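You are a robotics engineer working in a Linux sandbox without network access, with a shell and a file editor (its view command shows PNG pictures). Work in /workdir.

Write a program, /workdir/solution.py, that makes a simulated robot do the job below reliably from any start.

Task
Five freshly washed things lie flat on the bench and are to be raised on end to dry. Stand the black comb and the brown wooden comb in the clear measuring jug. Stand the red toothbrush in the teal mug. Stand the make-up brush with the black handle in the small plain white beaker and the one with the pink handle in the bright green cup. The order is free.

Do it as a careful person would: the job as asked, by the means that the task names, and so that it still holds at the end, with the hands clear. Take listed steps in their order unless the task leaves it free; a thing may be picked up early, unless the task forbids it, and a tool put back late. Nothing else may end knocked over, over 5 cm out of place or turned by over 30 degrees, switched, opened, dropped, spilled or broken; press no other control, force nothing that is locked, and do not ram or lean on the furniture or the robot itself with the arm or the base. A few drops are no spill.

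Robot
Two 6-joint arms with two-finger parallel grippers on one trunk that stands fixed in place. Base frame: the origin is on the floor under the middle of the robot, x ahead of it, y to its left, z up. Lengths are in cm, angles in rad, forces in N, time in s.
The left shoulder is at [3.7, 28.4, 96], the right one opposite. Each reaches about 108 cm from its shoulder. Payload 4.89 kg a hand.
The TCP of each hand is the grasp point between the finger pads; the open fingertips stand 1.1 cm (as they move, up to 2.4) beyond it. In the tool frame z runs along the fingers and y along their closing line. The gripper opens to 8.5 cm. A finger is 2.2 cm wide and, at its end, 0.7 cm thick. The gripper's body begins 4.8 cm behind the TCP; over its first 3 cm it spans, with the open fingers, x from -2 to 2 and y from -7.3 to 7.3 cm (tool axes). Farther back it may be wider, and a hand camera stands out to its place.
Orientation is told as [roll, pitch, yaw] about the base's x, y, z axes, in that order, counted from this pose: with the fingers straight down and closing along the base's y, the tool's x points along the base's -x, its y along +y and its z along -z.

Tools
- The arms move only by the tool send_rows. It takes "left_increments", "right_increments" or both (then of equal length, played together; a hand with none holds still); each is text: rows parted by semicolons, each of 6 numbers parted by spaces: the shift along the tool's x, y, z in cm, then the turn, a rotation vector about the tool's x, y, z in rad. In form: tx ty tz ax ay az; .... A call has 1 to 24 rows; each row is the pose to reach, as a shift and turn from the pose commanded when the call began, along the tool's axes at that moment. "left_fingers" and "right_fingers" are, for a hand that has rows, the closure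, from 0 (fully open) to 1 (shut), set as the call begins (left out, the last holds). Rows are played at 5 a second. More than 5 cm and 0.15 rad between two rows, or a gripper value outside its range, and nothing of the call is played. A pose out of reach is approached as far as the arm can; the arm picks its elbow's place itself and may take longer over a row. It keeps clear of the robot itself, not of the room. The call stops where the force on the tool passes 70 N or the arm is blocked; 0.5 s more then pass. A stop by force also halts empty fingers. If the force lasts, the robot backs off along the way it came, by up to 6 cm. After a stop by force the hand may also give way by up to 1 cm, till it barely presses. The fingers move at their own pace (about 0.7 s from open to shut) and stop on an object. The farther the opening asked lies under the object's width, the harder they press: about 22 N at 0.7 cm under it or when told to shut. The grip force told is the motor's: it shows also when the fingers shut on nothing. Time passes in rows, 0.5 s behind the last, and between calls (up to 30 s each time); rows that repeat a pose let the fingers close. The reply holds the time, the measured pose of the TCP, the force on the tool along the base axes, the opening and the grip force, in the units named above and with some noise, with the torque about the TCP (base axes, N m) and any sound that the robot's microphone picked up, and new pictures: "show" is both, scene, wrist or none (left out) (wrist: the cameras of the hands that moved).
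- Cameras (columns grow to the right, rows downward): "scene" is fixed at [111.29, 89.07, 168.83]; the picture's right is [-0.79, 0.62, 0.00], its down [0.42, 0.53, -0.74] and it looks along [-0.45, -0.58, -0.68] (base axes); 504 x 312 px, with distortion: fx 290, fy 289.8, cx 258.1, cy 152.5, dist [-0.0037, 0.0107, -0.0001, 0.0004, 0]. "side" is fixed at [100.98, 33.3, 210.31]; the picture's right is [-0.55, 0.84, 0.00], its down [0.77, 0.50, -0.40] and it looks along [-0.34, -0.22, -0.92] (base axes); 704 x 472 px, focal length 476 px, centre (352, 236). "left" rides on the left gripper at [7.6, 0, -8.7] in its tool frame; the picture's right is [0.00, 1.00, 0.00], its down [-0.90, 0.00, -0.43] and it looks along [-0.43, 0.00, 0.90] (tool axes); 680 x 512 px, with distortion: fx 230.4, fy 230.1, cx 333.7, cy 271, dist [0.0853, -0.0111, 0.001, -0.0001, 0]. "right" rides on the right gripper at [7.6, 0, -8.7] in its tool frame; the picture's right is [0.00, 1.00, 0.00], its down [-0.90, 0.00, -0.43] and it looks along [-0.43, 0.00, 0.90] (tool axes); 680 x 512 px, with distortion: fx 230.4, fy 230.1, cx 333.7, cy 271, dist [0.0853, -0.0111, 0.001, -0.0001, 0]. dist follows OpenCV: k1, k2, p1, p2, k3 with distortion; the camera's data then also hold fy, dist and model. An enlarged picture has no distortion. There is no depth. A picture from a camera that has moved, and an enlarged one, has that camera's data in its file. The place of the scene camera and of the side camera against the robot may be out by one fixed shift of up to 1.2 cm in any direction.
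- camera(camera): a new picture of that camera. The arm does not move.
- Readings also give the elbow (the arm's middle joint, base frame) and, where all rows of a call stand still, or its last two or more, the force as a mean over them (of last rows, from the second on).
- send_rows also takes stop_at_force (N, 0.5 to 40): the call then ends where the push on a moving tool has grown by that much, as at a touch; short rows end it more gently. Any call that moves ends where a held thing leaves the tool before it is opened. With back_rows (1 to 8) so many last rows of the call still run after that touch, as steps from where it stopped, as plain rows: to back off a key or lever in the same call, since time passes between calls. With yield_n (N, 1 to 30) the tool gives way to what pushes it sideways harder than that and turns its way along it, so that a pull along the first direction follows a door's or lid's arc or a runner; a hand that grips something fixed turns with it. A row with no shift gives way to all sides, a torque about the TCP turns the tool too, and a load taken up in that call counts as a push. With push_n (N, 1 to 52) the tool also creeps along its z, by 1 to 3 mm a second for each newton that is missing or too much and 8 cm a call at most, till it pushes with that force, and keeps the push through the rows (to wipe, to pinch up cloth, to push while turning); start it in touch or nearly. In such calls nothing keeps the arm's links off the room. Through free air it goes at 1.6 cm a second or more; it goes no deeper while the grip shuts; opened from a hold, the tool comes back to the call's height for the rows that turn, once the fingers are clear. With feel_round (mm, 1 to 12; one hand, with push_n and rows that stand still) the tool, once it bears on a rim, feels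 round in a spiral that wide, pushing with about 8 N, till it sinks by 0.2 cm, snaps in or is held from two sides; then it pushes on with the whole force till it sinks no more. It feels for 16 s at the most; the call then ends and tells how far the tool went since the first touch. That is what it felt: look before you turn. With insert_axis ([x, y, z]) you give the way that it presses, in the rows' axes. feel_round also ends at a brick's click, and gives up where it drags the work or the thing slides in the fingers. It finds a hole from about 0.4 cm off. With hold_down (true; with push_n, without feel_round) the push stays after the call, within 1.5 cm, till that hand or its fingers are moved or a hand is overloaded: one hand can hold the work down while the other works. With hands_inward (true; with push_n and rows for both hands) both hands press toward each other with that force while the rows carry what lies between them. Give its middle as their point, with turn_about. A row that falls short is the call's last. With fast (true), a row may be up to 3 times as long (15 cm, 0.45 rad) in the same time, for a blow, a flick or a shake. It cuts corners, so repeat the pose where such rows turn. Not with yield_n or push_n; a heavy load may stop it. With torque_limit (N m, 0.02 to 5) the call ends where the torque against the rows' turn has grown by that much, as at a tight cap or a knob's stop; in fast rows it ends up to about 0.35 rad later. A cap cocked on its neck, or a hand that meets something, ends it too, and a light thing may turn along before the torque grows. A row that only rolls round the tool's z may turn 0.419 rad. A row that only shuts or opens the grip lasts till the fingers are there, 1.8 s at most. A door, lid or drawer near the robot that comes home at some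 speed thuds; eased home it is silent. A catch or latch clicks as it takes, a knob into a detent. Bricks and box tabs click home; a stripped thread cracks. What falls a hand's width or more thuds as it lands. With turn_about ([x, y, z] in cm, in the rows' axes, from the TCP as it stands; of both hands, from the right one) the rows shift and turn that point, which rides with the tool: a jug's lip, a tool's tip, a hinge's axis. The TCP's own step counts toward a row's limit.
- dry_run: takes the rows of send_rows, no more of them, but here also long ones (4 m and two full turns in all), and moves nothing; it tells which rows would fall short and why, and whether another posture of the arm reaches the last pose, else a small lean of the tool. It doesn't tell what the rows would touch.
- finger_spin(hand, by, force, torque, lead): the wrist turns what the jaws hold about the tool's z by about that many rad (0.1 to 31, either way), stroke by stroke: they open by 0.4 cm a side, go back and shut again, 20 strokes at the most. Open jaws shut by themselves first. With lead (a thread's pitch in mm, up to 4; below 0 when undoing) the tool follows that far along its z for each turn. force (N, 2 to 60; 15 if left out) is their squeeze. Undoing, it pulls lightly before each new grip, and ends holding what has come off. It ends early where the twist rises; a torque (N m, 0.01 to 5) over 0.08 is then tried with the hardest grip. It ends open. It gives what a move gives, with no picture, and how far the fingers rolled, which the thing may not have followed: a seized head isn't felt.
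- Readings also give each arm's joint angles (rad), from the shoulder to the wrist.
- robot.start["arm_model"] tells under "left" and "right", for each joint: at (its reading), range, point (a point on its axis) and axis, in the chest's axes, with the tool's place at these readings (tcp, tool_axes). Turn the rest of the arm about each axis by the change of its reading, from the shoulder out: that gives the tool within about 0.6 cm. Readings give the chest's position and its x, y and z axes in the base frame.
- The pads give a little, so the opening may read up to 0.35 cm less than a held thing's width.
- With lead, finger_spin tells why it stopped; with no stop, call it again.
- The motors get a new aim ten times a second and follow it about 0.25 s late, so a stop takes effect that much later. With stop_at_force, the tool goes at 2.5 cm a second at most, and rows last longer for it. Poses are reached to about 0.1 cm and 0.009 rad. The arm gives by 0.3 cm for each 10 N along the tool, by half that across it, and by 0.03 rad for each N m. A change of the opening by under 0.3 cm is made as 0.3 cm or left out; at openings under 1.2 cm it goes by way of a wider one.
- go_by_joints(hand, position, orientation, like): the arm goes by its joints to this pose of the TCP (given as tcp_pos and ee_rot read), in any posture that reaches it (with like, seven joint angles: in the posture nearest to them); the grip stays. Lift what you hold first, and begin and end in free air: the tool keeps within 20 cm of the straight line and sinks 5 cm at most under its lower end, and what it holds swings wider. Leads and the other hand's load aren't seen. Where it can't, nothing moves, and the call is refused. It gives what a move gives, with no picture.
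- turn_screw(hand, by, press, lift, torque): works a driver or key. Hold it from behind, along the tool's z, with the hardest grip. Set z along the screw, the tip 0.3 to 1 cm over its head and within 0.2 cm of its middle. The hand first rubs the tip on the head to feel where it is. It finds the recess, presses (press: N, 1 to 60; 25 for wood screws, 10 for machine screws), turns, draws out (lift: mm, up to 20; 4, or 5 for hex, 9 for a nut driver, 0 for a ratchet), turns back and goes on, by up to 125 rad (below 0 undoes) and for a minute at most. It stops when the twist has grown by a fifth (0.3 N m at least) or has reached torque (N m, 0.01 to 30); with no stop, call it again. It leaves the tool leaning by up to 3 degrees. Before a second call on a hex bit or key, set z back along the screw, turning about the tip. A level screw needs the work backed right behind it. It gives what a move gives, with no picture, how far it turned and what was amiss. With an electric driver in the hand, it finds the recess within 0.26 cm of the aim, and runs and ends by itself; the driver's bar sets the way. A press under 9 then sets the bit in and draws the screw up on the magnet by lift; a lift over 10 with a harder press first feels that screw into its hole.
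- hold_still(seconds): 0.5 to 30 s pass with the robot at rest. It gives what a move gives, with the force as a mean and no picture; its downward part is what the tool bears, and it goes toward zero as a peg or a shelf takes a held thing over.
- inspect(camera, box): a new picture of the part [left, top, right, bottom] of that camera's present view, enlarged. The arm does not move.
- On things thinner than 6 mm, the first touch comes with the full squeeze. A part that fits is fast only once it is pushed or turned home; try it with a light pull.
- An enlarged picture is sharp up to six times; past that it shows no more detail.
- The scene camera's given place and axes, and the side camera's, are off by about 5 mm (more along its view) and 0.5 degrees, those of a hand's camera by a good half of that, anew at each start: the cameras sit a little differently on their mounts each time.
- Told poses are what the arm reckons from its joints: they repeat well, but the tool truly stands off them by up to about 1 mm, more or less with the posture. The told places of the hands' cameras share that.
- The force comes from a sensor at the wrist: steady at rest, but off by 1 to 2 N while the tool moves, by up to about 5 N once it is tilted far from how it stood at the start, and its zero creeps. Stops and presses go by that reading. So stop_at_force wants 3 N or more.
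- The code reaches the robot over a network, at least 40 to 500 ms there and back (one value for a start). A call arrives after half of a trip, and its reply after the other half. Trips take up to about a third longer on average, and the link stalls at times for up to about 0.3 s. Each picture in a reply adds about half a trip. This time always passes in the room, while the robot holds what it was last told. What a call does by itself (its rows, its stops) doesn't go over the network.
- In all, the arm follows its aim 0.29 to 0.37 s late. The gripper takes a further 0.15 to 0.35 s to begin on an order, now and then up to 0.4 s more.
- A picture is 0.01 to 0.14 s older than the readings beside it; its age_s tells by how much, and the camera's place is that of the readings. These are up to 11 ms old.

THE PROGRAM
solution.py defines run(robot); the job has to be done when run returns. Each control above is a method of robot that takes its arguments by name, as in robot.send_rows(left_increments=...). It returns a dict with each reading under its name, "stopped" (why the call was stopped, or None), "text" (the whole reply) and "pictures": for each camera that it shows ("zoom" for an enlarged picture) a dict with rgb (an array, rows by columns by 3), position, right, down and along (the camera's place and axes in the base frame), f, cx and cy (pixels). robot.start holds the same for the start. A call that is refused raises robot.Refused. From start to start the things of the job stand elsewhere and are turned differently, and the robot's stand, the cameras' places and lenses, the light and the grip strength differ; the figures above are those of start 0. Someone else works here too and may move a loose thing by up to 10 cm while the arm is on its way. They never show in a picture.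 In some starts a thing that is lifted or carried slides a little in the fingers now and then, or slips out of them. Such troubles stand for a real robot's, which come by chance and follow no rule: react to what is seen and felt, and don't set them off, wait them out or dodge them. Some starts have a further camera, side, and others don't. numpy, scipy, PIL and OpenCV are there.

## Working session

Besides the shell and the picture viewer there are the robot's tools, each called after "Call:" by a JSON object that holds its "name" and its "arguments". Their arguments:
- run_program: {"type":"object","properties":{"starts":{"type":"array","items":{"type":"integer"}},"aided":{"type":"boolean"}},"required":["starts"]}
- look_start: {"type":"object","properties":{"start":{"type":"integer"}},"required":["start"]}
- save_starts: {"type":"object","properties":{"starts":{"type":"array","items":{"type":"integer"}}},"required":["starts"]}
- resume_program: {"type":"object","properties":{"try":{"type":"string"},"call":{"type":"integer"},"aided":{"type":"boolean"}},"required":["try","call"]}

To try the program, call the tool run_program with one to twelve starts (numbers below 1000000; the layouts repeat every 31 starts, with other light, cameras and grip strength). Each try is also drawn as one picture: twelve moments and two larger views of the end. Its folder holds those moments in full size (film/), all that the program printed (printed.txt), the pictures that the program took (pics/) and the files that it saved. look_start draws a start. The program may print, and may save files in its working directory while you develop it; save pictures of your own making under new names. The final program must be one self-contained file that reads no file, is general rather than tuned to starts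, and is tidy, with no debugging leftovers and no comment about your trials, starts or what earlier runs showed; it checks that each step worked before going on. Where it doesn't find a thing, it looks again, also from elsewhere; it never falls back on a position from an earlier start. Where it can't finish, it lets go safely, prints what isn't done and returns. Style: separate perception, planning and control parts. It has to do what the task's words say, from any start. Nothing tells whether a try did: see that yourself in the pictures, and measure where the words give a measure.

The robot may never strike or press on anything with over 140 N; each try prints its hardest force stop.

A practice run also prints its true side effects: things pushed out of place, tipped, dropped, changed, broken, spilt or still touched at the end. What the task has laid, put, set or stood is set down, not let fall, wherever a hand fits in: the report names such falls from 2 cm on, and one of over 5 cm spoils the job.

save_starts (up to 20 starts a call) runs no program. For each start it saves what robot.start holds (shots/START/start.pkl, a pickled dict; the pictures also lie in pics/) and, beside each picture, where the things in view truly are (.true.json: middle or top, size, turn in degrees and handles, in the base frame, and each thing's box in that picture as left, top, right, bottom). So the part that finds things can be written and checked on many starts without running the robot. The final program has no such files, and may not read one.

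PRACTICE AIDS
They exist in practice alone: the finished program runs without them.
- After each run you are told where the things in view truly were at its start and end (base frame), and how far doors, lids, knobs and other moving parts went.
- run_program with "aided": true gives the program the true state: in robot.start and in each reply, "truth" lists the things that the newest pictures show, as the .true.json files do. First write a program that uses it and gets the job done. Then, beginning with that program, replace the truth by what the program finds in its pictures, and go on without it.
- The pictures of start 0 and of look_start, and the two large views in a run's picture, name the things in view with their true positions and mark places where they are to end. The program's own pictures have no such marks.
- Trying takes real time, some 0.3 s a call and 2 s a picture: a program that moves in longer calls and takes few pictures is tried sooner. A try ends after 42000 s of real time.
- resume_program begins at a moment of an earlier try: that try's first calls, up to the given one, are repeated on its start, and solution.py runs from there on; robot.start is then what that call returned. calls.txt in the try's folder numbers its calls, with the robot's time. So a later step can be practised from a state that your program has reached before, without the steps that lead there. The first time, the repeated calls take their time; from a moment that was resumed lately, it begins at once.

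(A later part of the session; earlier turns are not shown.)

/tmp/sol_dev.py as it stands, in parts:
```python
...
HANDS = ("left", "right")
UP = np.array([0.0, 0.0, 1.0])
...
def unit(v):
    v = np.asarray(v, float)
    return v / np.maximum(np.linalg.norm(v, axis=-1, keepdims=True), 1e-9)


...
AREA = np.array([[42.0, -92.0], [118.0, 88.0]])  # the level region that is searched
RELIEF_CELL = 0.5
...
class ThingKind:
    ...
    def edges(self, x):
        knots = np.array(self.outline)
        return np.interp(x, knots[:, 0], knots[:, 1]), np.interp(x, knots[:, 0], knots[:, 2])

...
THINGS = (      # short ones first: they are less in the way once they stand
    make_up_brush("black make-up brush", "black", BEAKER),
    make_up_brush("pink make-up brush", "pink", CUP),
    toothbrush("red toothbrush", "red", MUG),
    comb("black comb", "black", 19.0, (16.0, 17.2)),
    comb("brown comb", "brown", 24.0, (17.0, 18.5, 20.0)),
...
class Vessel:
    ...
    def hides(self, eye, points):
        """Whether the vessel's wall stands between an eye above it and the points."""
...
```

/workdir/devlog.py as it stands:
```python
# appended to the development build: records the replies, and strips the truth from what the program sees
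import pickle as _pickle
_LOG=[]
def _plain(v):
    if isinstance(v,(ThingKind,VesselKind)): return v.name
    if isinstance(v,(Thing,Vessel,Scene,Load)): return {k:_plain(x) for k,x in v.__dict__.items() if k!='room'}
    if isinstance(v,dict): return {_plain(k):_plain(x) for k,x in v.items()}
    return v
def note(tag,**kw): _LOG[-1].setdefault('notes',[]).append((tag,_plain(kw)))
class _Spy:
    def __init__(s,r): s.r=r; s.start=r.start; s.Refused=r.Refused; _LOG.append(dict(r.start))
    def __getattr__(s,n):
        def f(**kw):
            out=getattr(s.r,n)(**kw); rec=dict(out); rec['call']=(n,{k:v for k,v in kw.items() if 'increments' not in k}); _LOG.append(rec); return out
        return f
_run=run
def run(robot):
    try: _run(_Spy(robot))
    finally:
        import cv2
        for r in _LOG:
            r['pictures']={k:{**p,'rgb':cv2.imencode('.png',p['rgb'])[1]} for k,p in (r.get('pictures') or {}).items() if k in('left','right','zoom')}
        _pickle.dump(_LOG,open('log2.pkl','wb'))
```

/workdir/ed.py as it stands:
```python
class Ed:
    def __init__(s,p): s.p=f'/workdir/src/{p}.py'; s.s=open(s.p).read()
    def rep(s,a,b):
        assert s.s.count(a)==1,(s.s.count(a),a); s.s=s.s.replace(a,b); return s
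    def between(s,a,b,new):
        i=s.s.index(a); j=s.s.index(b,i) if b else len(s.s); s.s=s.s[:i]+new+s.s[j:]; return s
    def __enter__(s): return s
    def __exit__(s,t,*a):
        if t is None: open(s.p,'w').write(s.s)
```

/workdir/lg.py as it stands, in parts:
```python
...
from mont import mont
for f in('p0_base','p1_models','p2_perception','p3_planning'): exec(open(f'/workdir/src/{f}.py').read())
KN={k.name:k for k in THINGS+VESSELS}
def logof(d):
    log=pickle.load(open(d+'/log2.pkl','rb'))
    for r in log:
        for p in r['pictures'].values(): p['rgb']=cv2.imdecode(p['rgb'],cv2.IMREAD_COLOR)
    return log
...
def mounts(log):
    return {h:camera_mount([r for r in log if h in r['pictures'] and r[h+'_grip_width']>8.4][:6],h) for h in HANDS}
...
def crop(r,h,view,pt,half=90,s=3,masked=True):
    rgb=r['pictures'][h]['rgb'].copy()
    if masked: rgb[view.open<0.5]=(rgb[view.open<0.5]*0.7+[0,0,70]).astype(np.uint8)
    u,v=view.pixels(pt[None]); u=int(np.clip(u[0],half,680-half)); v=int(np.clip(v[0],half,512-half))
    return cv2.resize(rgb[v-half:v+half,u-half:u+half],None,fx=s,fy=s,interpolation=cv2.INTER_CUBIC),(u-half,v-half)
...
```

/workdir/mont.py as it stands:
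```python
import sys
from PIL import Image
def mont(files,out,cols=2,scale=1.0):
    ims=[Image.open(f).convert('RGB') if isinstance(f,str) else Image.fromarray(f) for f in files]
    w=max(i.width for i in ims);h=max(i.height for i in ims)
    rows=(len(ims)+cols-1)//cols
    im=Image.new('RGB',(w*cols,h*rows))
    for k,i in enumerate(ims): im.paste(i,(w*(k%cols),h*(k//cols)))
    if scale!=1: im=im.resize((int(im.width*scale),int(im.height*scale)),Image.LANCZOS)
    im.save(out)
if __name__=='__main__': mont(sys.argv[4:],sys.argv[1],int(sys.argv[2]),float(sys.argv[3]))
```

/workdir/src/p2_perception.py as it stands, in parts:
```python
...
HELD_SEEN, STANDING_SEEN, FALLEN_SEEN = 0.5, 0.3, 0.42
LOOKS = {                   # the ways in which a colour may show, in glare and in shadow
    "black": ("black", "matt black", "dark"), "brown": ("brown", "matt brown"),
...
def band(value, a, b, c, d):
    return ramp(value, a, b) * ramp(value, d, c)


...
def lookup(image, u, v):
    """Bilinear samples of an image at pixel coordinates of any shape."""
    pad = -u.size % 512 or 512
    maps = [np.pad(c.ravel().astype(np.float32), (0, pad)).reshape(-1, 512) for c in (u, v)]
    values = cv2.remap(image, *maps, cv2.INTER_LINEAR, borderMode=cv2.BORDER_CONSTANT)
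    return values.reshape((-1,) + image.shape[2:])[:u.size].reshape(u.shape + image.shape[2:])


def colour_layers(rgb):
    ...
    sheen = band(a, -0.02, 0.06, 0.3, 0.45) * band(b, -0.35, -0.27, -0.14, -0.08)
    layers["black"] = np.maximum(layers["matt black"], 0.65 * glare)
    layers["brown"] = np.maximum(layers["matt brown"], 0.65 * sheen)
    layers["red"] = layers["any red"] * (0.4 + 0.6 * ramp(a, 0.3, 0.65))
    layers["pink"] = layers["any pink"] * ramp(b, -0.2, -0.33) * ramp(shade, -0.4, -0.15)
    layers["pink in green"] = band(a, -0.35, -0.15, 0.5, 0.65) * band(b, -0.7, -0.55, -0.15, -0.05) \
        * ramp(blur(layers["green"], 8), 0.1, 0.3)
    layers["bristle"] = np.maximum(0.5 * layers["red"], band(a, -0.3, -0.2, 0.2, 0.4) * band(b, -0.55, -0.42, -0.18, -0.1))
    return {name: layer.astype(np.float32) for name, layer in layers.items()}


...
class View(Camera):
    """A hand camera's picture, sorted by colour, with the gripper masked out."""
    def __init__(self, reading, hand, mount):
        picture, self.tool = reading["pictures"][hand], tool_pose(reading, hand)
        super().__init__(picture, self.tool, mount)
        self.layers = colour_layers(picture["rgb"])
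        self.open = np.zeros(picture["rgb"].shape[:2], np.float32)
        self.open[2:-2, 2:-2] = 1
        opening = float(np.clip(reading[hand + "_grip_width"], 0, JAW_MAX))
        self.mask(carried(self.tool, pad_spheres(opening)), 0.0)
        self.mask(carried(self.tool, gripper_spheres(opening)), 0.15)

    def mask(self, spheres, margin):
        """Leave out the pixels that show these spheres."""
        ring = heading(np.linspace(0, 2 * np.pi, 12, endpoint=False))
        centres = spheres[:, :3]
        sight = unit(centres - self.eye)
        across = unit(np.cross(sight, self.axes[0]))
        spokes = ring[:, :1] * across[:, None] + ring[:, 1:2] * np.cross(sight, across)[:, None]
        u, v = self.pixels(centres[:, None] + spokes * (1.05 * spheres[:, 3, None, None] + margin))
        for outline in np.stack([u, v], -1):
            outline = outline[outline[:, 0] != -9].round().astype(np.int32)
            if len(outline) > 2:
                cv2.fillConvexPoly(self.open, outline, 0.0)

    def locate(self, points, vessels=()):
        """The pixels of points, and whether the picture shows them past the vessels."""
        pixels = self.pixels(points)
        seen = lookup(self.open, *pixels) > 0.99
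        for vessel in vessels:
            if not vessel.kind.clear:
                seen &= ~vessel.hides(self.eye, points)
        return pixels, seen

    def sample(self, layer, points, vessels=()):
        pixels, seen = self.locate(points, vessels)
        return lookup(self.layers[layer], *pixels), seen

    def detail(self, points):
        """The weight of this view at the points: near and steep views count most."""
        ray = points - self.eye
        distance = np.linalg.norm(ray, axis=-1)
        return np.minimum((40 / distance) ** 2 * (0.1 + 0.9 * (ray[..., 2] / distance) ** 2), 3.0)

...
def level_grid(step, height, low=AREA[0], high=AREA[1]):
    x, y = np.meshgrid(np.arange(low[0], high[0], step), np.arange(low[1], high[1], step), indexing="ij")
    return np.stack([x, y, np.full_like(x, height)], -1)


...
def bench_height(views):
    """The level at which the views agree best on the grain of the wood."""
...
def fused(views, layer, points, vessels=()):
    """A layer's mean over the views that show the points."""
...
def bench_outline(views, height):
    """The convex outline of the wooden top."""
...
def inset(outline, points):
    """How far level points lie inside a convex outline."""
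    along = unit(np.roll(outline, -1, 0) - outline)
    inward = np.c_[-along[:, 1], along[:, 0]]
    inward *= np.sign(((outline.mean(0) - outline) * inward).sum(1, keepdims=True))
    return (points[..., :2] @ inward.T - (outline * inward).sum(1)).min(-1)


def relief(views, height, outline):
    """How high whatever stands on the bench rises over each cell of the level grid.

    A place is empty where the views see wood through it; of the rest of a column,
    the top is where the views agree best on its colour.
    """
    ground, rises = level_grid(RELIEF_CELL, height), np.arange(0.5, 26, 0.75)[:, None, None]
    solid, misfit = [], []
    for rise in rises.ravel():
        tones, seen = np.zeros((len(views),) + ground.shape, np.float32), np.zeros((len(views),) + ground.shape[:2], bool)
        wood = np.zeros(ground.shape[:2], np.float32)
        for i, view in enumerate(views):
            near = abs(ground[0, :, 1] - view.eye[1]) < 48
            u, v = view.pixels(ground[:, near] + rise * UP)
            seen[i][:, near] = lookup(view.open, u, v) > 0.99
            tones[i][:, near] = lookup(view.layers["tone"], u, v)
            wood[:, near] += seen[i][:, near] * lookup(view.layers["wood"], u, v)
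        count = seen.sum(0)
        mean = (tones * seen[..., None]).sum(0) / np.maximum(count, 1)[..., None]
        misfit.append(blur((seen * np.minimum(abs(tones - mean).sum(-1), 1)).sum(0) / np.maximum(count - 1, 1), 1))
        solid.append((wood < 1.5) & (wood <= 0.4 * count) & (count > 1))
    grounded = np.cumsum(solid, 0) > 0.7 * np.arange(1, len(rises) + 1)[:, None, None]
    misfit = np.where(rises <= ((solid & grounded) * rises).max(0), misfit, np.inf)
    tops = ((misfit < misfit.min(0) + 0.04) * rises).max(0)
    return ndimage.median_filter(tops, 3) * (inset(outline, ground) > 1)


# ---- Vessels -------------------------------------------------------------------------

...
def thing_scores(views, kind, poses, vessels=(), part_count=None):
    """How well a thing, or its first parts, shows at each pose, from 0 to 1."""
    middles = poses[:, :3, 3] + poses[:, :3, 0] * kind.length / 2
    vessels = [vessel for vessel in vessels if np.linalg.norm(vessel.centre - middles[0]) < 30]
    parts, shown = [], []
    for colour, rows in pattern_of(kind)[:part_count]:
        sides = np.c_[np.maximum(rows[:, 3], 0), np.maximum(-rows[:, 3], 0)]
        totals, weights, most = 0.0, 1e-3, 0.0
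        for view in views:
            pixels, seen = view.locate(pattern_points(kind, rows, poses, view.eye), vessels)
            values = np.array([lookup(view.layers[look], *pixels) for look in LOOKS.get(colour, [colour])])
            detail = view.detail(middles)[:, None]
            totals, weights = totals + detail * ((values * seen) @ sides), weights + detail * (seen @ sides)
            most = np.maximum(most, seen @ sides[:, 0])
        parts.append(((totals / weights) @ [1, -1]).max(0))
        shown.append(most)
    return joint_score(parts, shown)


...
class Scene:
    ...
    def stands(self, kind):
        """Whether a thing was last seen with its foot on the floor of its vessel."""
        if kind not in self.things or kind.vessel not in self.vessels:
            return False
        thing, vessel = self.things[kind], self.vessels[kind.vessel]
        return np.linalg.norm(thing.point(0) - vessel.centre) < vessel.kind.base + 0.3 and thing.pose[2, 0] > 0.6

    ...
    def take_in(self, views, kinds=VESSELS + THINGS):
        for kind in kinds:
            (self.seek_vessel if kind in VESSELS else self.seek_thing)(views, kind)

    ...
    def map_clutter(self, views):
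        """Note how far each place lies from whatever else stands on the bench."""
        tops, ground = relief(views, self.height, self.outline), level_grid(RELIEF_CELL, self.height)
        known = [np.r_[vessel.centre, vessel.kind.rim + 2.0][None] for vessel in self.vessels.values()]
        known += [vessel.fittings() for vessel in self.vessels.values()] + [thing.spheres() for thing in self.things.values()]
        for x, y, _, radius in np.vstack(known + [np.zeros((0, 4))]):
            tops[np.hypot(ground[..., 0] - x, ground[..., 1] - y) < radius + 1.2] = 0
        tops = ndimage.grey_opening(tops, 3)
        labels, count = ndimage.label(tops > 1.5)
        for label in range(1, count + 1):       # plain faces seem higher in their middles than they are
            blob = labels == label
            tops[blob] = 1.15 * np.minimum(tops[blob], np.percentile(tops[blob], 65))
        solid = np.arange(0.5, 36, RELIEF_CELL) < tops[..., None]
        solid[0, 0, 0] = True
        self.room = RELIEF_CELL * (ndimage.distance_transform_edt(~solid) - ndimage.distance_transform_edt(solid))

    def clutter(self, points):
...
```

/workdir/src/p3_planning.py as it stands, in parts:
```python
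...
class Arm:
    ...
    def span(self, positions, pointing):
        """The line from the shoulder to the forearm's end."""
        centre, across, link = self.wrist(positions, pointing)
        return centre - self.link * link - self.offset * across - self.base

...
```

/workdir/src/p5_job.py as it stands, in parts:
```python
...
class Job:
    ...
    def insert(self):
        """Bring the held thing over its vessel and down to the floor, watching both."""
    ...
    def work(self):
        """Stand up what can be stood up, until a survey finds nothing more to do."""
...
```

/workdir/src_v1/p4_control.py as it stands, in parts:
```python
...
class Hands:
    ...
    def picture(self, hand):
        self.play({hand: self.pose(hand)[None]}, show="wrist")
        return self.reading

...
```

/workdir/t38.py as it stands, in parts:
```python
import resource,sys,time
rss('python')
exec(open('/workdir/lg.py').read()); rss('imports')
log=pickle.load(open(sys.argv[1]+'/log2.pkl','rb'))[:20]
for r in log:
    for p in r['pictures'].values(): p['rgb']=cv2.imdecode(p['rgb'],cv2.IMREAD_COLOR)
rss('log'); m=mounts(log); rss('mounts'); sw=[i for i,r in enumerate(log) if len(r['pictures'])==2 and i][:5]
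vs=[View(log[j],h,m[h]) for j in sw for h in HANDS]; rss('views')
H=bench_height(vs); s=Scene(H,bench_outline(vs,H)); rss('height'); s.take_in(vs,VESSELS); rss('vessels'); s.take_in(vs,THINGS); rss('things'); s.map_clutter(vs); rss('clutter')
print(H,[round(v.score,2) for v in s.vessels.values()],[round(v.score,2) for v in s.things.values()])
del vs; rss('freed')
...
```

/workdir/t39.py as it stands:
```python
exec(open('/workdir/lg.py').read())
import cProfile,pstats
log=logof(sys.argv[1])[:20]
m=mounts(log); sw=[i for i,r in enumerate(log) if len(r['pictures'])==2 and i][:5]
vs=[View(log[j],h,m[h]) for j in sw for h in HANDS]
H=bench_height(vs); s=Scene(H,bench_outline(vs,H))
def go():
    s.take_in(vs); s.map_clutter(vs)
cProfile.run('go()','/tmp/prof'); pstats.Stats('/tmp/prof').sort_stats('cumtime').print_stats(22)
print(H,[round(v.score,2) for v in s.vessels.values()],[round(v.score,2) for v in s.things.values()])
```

```bash
cd /workdir && cat > /tmp/e.py <<'EOF'
import sys; sys.path.insert(0,'/workdir')
from ed import Ed
with Ed('p2_perception') as e:
    e.rep('''    return {name: layer.astype(np.float32) for name, layer in layers.items()}''',
          '''    return {name: np.rint(layer * LAYER_SCALE).astype(np.int16) for name, layer in layers.items()}''')
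    e.rep('''LOOKS = {  ''','''LAYER_SCALE = np.float32(2000)  # colour layers are stored as whole numbers
LOOKS = {  ''')
    e.rep('''        self.open = np.zeros(picture["rgb"].shape[:2], np.float32)
        self.open[2:-2, 2:-2] = 1''','''        self.open = np.zeros(picture["rgb"].shape[:2], np.uint8)
        self.open[2:-2, 2:-2] = 255''')
    e.rep("cv2.fillConvexPoly(self.open, outline, 0.0)","cv2.fillConvexPoly(self.open, outline, 0)")
    e.rep('''        seen = lookup(self.open, *pixels) > 0.99
        for vessel in vessels:
            if not vessel.kind.clear:
                seen &= ~vessel.hides(self.eye, points)
        return pixels, seen

    def sample(self, layer, points, vessels=()):
        pixels, seen = self.locate(points, vessels)
        return lookup(self.layers[layer], *pixels), seen
''','''        seen = lookup(self.open, *pixels) > 252
        for vessel in vessels:
            if not vessel.kind.clear:
                u, v = self.pixels(vessel.edges())
                boxed = seen & (band(pixels[0], *span(u)) > 0)
                seen[boxed] = ~vessel.hides(self.eye, points[boxed])
        return pixels, seen

    def read(self, layer, pixels):
        return lookup(self.layers[layer], *pixels) / LAYER_SCALE

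    def sample(self, layer, points, vessels=()):
        pixels, seen = self.locate(points, vessels)
        return self.read(layer, pixels), seen
''')
    e.rep('''        for vessel in vessels:
            if not vessel.kind.clear:
                u, v = self.pixels(vessel.edges())
                boxed = seen & (band(pixels[0], *span(u)) > 0)
                seen[boxed] = ~vessel.hides(self.eye, points[boxed])
''','''        sight = unit(points - self.eye) if vessels else None
        for vessel in vessels:
            if not vessel.kind.clear:
                toward = vessel.centre + vessel.kind.height / 2 * UP - self.eye
                bound = np.hypot(vessel.kind.rim + 0.5, vessel.kind.height / 2)
                in_line = seen & (sight @ toward > np.sqrt(max(toward @ toward - bound ** 2, 0)))
                seen[in_line] = ~vessel.hides(self.eye, points[in_line])
''')
    e.rep('''            u, v = view.pixels(ground[:, near] + rise * UP)
            seen[i][:, near] = lookup(view.open, u, v) > 0.99
            tones[i][:, near] = lookup(view.layers["tone"], u, v)
            wood[:, near] += seen[i][:, near] * lookup(view.layers["wood"], u, v)
''','''            pixels, seen[i][:, near] = view.locate(ground[:, near] + rise * UP)
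            tones[i][:, near] = view.read("tone", pixels)
            wood[:, near] += seen[i][:, near] * view.read("wood", pixels)
''')
    e.rep("values = np.array([lookup(view.layers[look], *pixels) for look in LOOKS.get(colour, [colour])])",
          "values = np.array([view.read(look, pixels) for look in LOOKS.get(colour, [colour])])")
    e.rep('''        solid = np.arange(0.5, 36, RELIEF_CELL) < tops[..., None]
        solid[0, 0, 0] = True
        self.room = RELIEF_CELL * (ndimage.distance_transform_edt(~solid) - ndimage.distance_transform_edt(solid))
''','''        self.room = distance_field(tops)
''')
    e.rep('''# ---- Vessels ----''','''def distance_field(tops):
    """How far each cell over the level grid lies from a relief; negative within it."""
    def to_zeros(mask):
        return RELIEF_CELL * cv2.distanceTransform(mask.astype(np.uint8), cv2.DIST_L2, cv2.DIST_MASK_PRECISE).clip(0, 99)

    levels = np.arange(0.5, 36, RELIEF_CELL, dtype=np.float32)
    beside = np.array([to_zeros(tops <= level) for level in levels])
    room = np.empty(tops.shape + levels.shape, np.float32)
    for i, level in enumerate(levels):
        below = slice(max(i - 16, 0), i + 1)
        outside = np.hypot(beside[below], (level - levels[below])[:, None, None]).min(0)
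        room[..., i] = outside - np.minimum(to_zeros(tops > level), np.maximum(tops - level, 0))
    return room


# ---- Vessels ----''')
EOF
python3 /tmp/e.py; sed -i 's/rgb\[view.open<0.5\]/rgb[view.open<128]/g' lg.py
python3 t39.py runs/015_start86 | cut -c1-130 | tail -30; python3 t38.py runs/015_start86
```

```text
   Ordered by: cumulative time
   List reduced from 347 to 22 due to restriction <22>

   ncalls  tottime  percall  cumtime  percall filename:lineno(function)
        1    0.000    0.000   11.344   11.344 {built-in method builtins.exec}
        1    0.000    0.000   11.344   11.344 <string>:1(<module>)
        1    0.000    0.000   11.344   11.344 /workdir/t39.py:7(go)
        1    0.000    0.000    9.845    9.845 <string>:671(take_in)
        5    0.000    0.000    8.527    1.705 <string>:705(seek_thing)
        5    1.934    0.387    5.678    1.136 <string>:519(find_lying)
     5769    0.521    0.000    4.267    0.001 <string>:134(locate)
      465    0.135    0.000    3.507    0.008 <string>:481(thing_scores)
        5    0.000    0.000    2.848    0.570 <string>:700(in_its_vessel)
        5    0.000    0.000    2.848    0.570 <string>:618(find_standing)
       80    0.006    0.000    2.834    0.035 <string>:631(scores)
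       41    0.002    0.000    2.813    0.069 <string>:166(polish)
     3297    0.003    0.000    2.321    0.001 <string>:150(sample)
    15376    0.096    0.000    2.237    0.000 <string>:30(lookup)
       14    0.043    0.003    2.018    0.144 <string>:233(fused)
     5769    1.826    0.000    1.827    0.000 <string>:95(pixels)
        1    0.056    0.056    1.499    1.499 <string>:734(map_clutter)
    27493    1.339    0.000    1.339    0.000 {method 'reduce' of 'numpy.ufunc' objects}
3536/2731    0.002    0.000    1.333    0.000 {built-in method builtins.max}
       19    0.000    0.000    1.332    0.070 <string>:180(best_of)
       57    0.000    0.000    1.332    0.023 <string>:182(<genexpr>)
        4    0.002    0.000    1.319    0.330 <string>:675(seek_vessel)


85.75 [0.64, 0.74, 0.64, 0.46] [0.74, 0.8, 0.73, 0.79, 0.93]
python now 10 peak 10 MB  cpu 0.0
imports now 84 peak 85 MB  cpu 0.4
log now 104 peak 119 MB  cpu 0.6
mounts now 112 peak 119 MB  cpu 0.6
views now 322 peak 322 MB  cpu 1.0
height now 323 peak 322 MB  cpu 1.5
vessels now 321 peak 351 MB  cpu 2.7
things now 341 peak 443 MB  cpu 12.7
clutter now 363 peak 443 MB  cpu 14.3
85.75 [0.64, 0.74, 0.64, 0.46] [0.74, 0.8, 0.73, 0.79, 0.93]
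freed now 363 peak 443 MB  cpu 14.3
plan now 363 peak 443 MB  cpu 15.1
plan now 363 peak 443 MB  cpu 15.4
```

```bash
cd /workdir && sed -i 's/below = slice(max(i - 16, 0), i + 1)/below = slice(max(i - 24, 0), i + 1)/' src/p2_perception.py && cat > t40.py <<'EOF'
exec(open('/workdir/lg.py').read())
ims=[]
for d in sys.argv[1:]:
    log=logof(d)[:20]
    m=mounts(log); sw=[i for i,r in enumerate(log) if len(r['pictures'])==2 and i][:5]
    vs=[View(log[j],h,m[h]) for j in sw for h in HANDS]
    H=bench_height(vs); s=Scene(H,bench_outline(vs,H)); s.take_in(vs)
    got={}
    df=distance_field
    def distance_field(t): got['t']=t.copy(); return df(t)
    s.map_clutter(vs); distance_field=df
    t=got['t']; g=level_grid(0.5,H+0.3)
    rgb=0;w=0
    for v,(j,h) in zip(vs,[(j,h) for j in sw for h in HANDS]):
        px,seen=v.locate(g); ww=(seen*v.detail(g)**3)[...,None]; rgb=rgb+ww*lookup(log[j]['pictures'][h]['rgb'],*px); w=w+ww
    rgb=(rgb/(w+1e-6)).astype(np.uint8)
    col=np.zeros_like(rgb); col[t>0]=(0,120,255); col[t>0.7]=(0,255,0); col[t>1.5]=(255,255,0); col[t>4]=(255,80,80)
    ims.append(cv2.resize(np.hstack([rgb,col])[::-1,::-1],None,fx=2,fy=2,interpolation=cv2.INTER_NEAREST))
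cv2.imwrite('v.png',np.vstack(ims)[...,::-1])
EOF
python3 t40.py runs/015_start77 runs/015_start76 runs/015_start79 runs/015_start81
```

```text
(no output)
```

View /workdir/v.png

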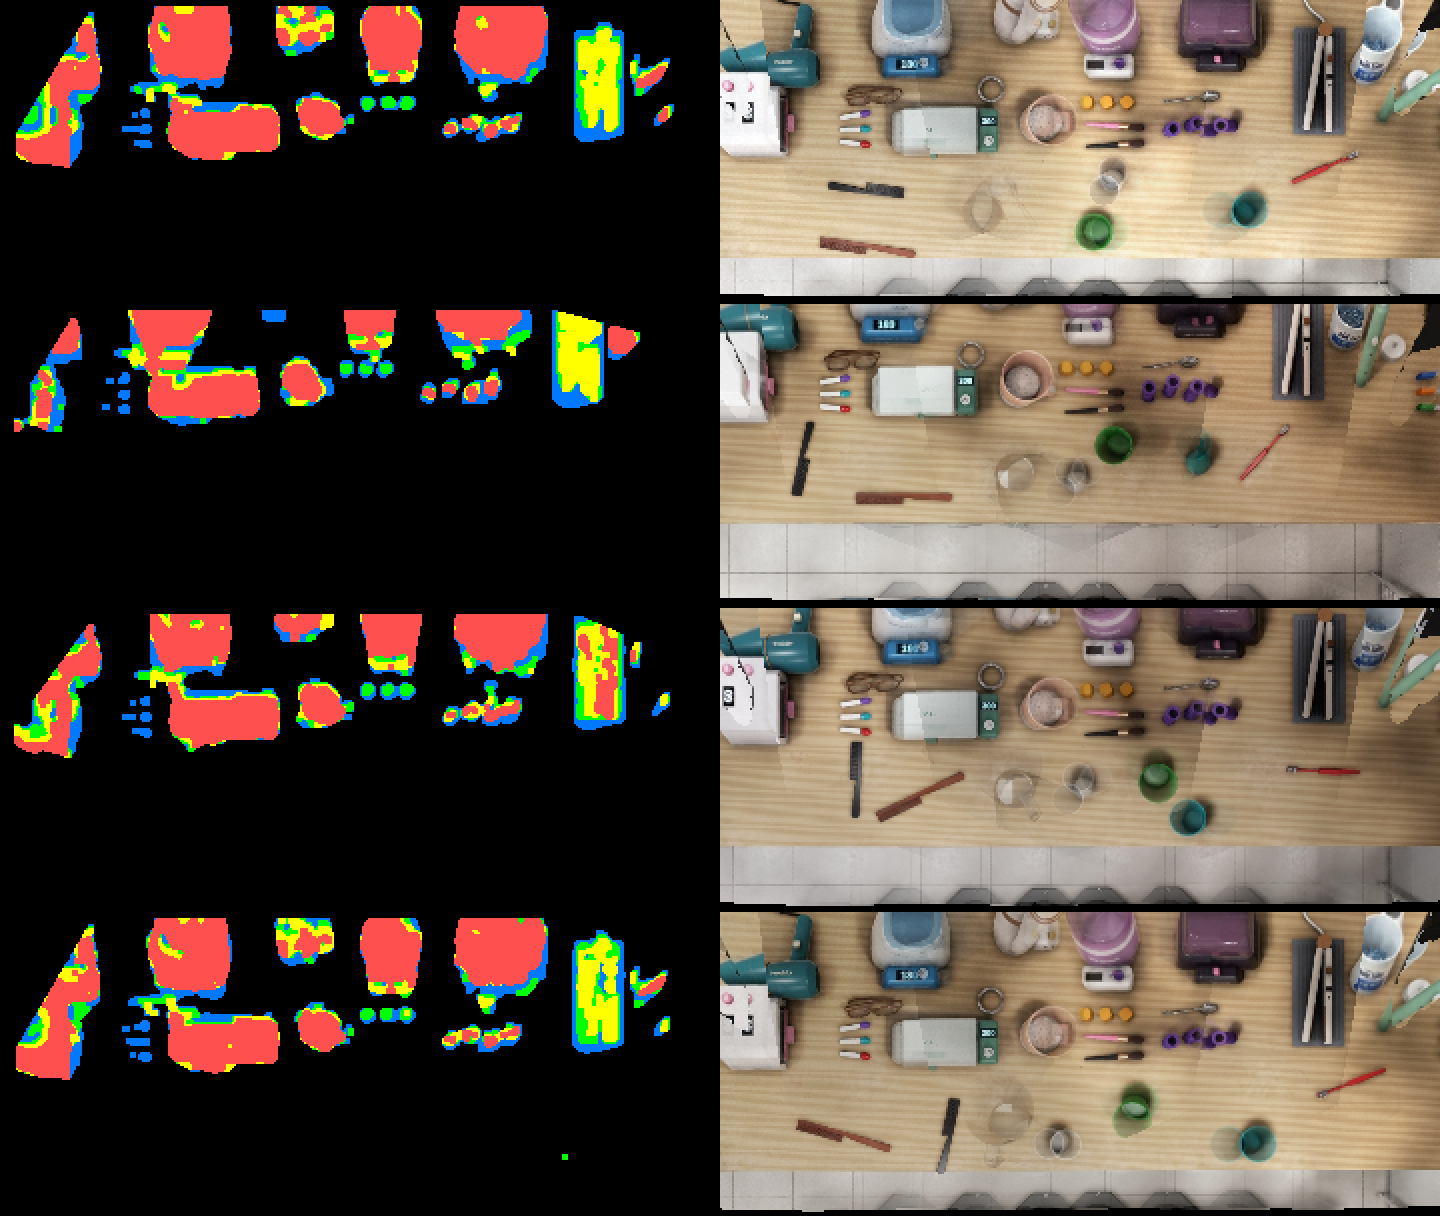

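```bash
cd /workdir && cat > /tmp/e.py <<'EOF'
import sys; sys.path.insert(0,'/workdir')
from ed import Ed
with Ed('p2_perception') as e:
    e.rep('''    return ndimage.median_filter(tops, 3) * (inset(outline, ground) > 1)''',
          '''    flat = RELIEF_CELL * (fused(views, "wood", ground) < 0.25)
    return np.maximum(ndimage.grey_opening(ndimage.median_filter(tops, 3), 3), flat) * (inset(outline, ground) > 1)''')
    e.rep('''        tops = ndimage.grey_opening(tops, 3)
''','''        tops = np.maximum(ndimage.grey_opening(tops, 3), np.minimum(tops, RELIEF_CELL))
''')
    e.rep("np.maximum(ndimage.grey_opening(ndimage.median_filter(tops, 3), 3), flat)","np.maximum(ndimage.median_filter(tops, 3), flat)")
    e.rep("levels = np.arange(0.5, 36, RELIEF_CELL, dtype=np.float32)","levels = np.arange(RELIEF_CELL / 2, 36, RELIEF_CELL, dtype=np.float32)")
    e.rep("np.r_[AREA[0], self.height + 0.5]","np.r_[AREA[0], self.height + RELIEF_CELL / 2]")
EOF
python3 /tmp/e.py; python3 t40.py runs/015_start77 runs/015_start76 runs/015_start79 runs/015_start73
```

```text
(no output)
```

View /workdir/v.png

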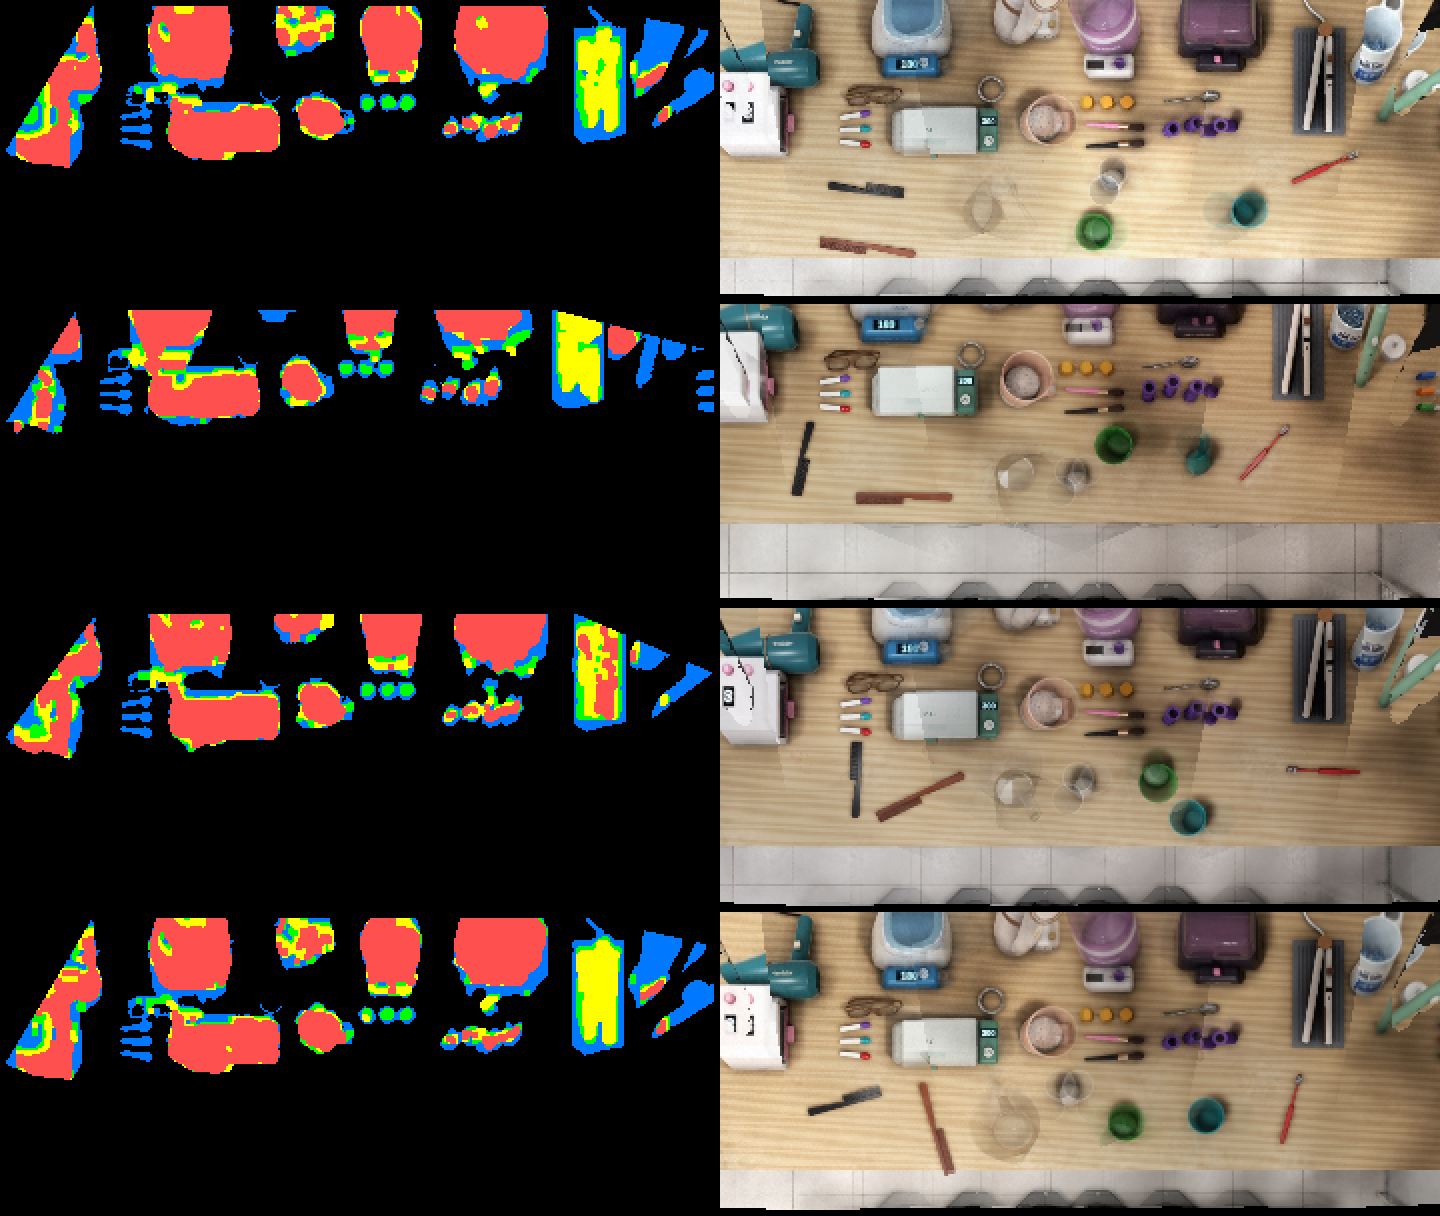

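```bash
cd /workdir && sed -i 's/(wood <= 0.4 \* count) & (count > 1))/(wood <= 0.4 * count) \& (count > 0))/' src/p2_perception.py && grep -n "count > 0" src/p2_perception.py && python3 t40.py runs/015_start77 runs/015_start76 runs/015_start79 runs/015_start73
```

```text
280:        solid.append((wood < 1.5) & (wood <= 0.4 * count) & (count > 0))
```

View /workdir/v.png

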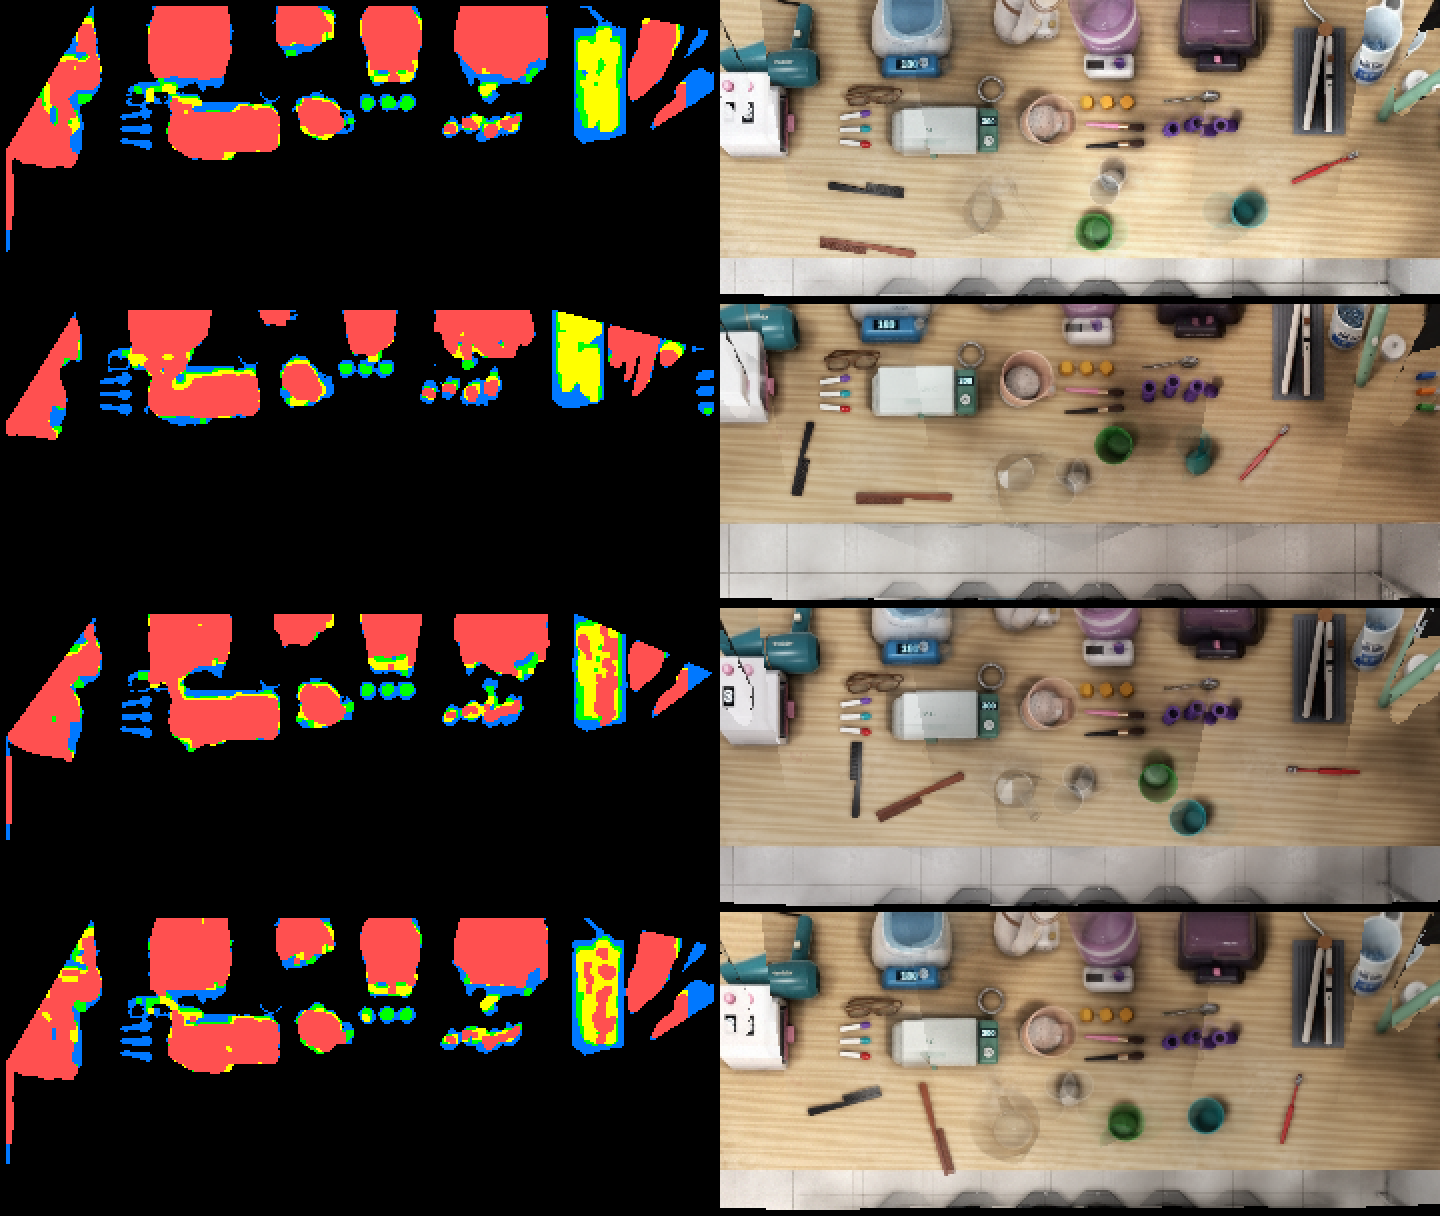

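```bash
cd /workdir && sed -i 's/(wood <= 0.4 \* count) & (count > 0))/(wood <= 0.4 * count) \& (count > 1))/' src/p2_perception.py && cat > /tmp/e.py <<'EOF'
import sys; sys.path.insert(0,'/workdir')
from ed import Ed
with Ed('p5_job') as e:
    e.between('def run(robot):',None,'''    def finish(self):
        """Leave the hands empty and clear; give the things that were not seen standing."""
        if not self.scene:
            return THINGS
        for step in (self.free_hands, self.park):
            try:
                step()
            except Setback as setback:
                print(f"The hands may not be clear: {setback}.")
        return [kind for kind in THINGS if not self.scene.stands(kind)]


def run(robot):
    job = Job(robot)
    job.work()
    undone = job.finish()
    for kind in undone:
        print(f"Not done: the {kind.name} is not seen standing in the {kind.vessel.name}.")
    if not undone:
        print("All five things are seen standing in their vessels.")
''')
    e.rep('''                surveyed = False


    def finish''','''                surveyed = False

    def finish''')
EOF
python3 /tmp/e.py; python3 build.py; cat build.py; df -h /workdir | tail -1; du -sh runs
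```

```text
1939 lines
import sys,glob,re
s='\n'.join(open(f).read() for f in sorted(glob.glob('/workdir/src/p*.py')))
if 'final' in sys.argv:
    s=''.join(l for l in s.splitlines(True) if not l.rstrip().endswith('#DEV'))
else: s+='\n'+open('/workdir/devlog.py').read()
open('/workdir/solution.py','w').write(s); compile(s,'s','exec'); print(len(s.splitlines()),'lines')
/dev/vda        252G  5.4G   76G   7% /
3.0G	runs
```

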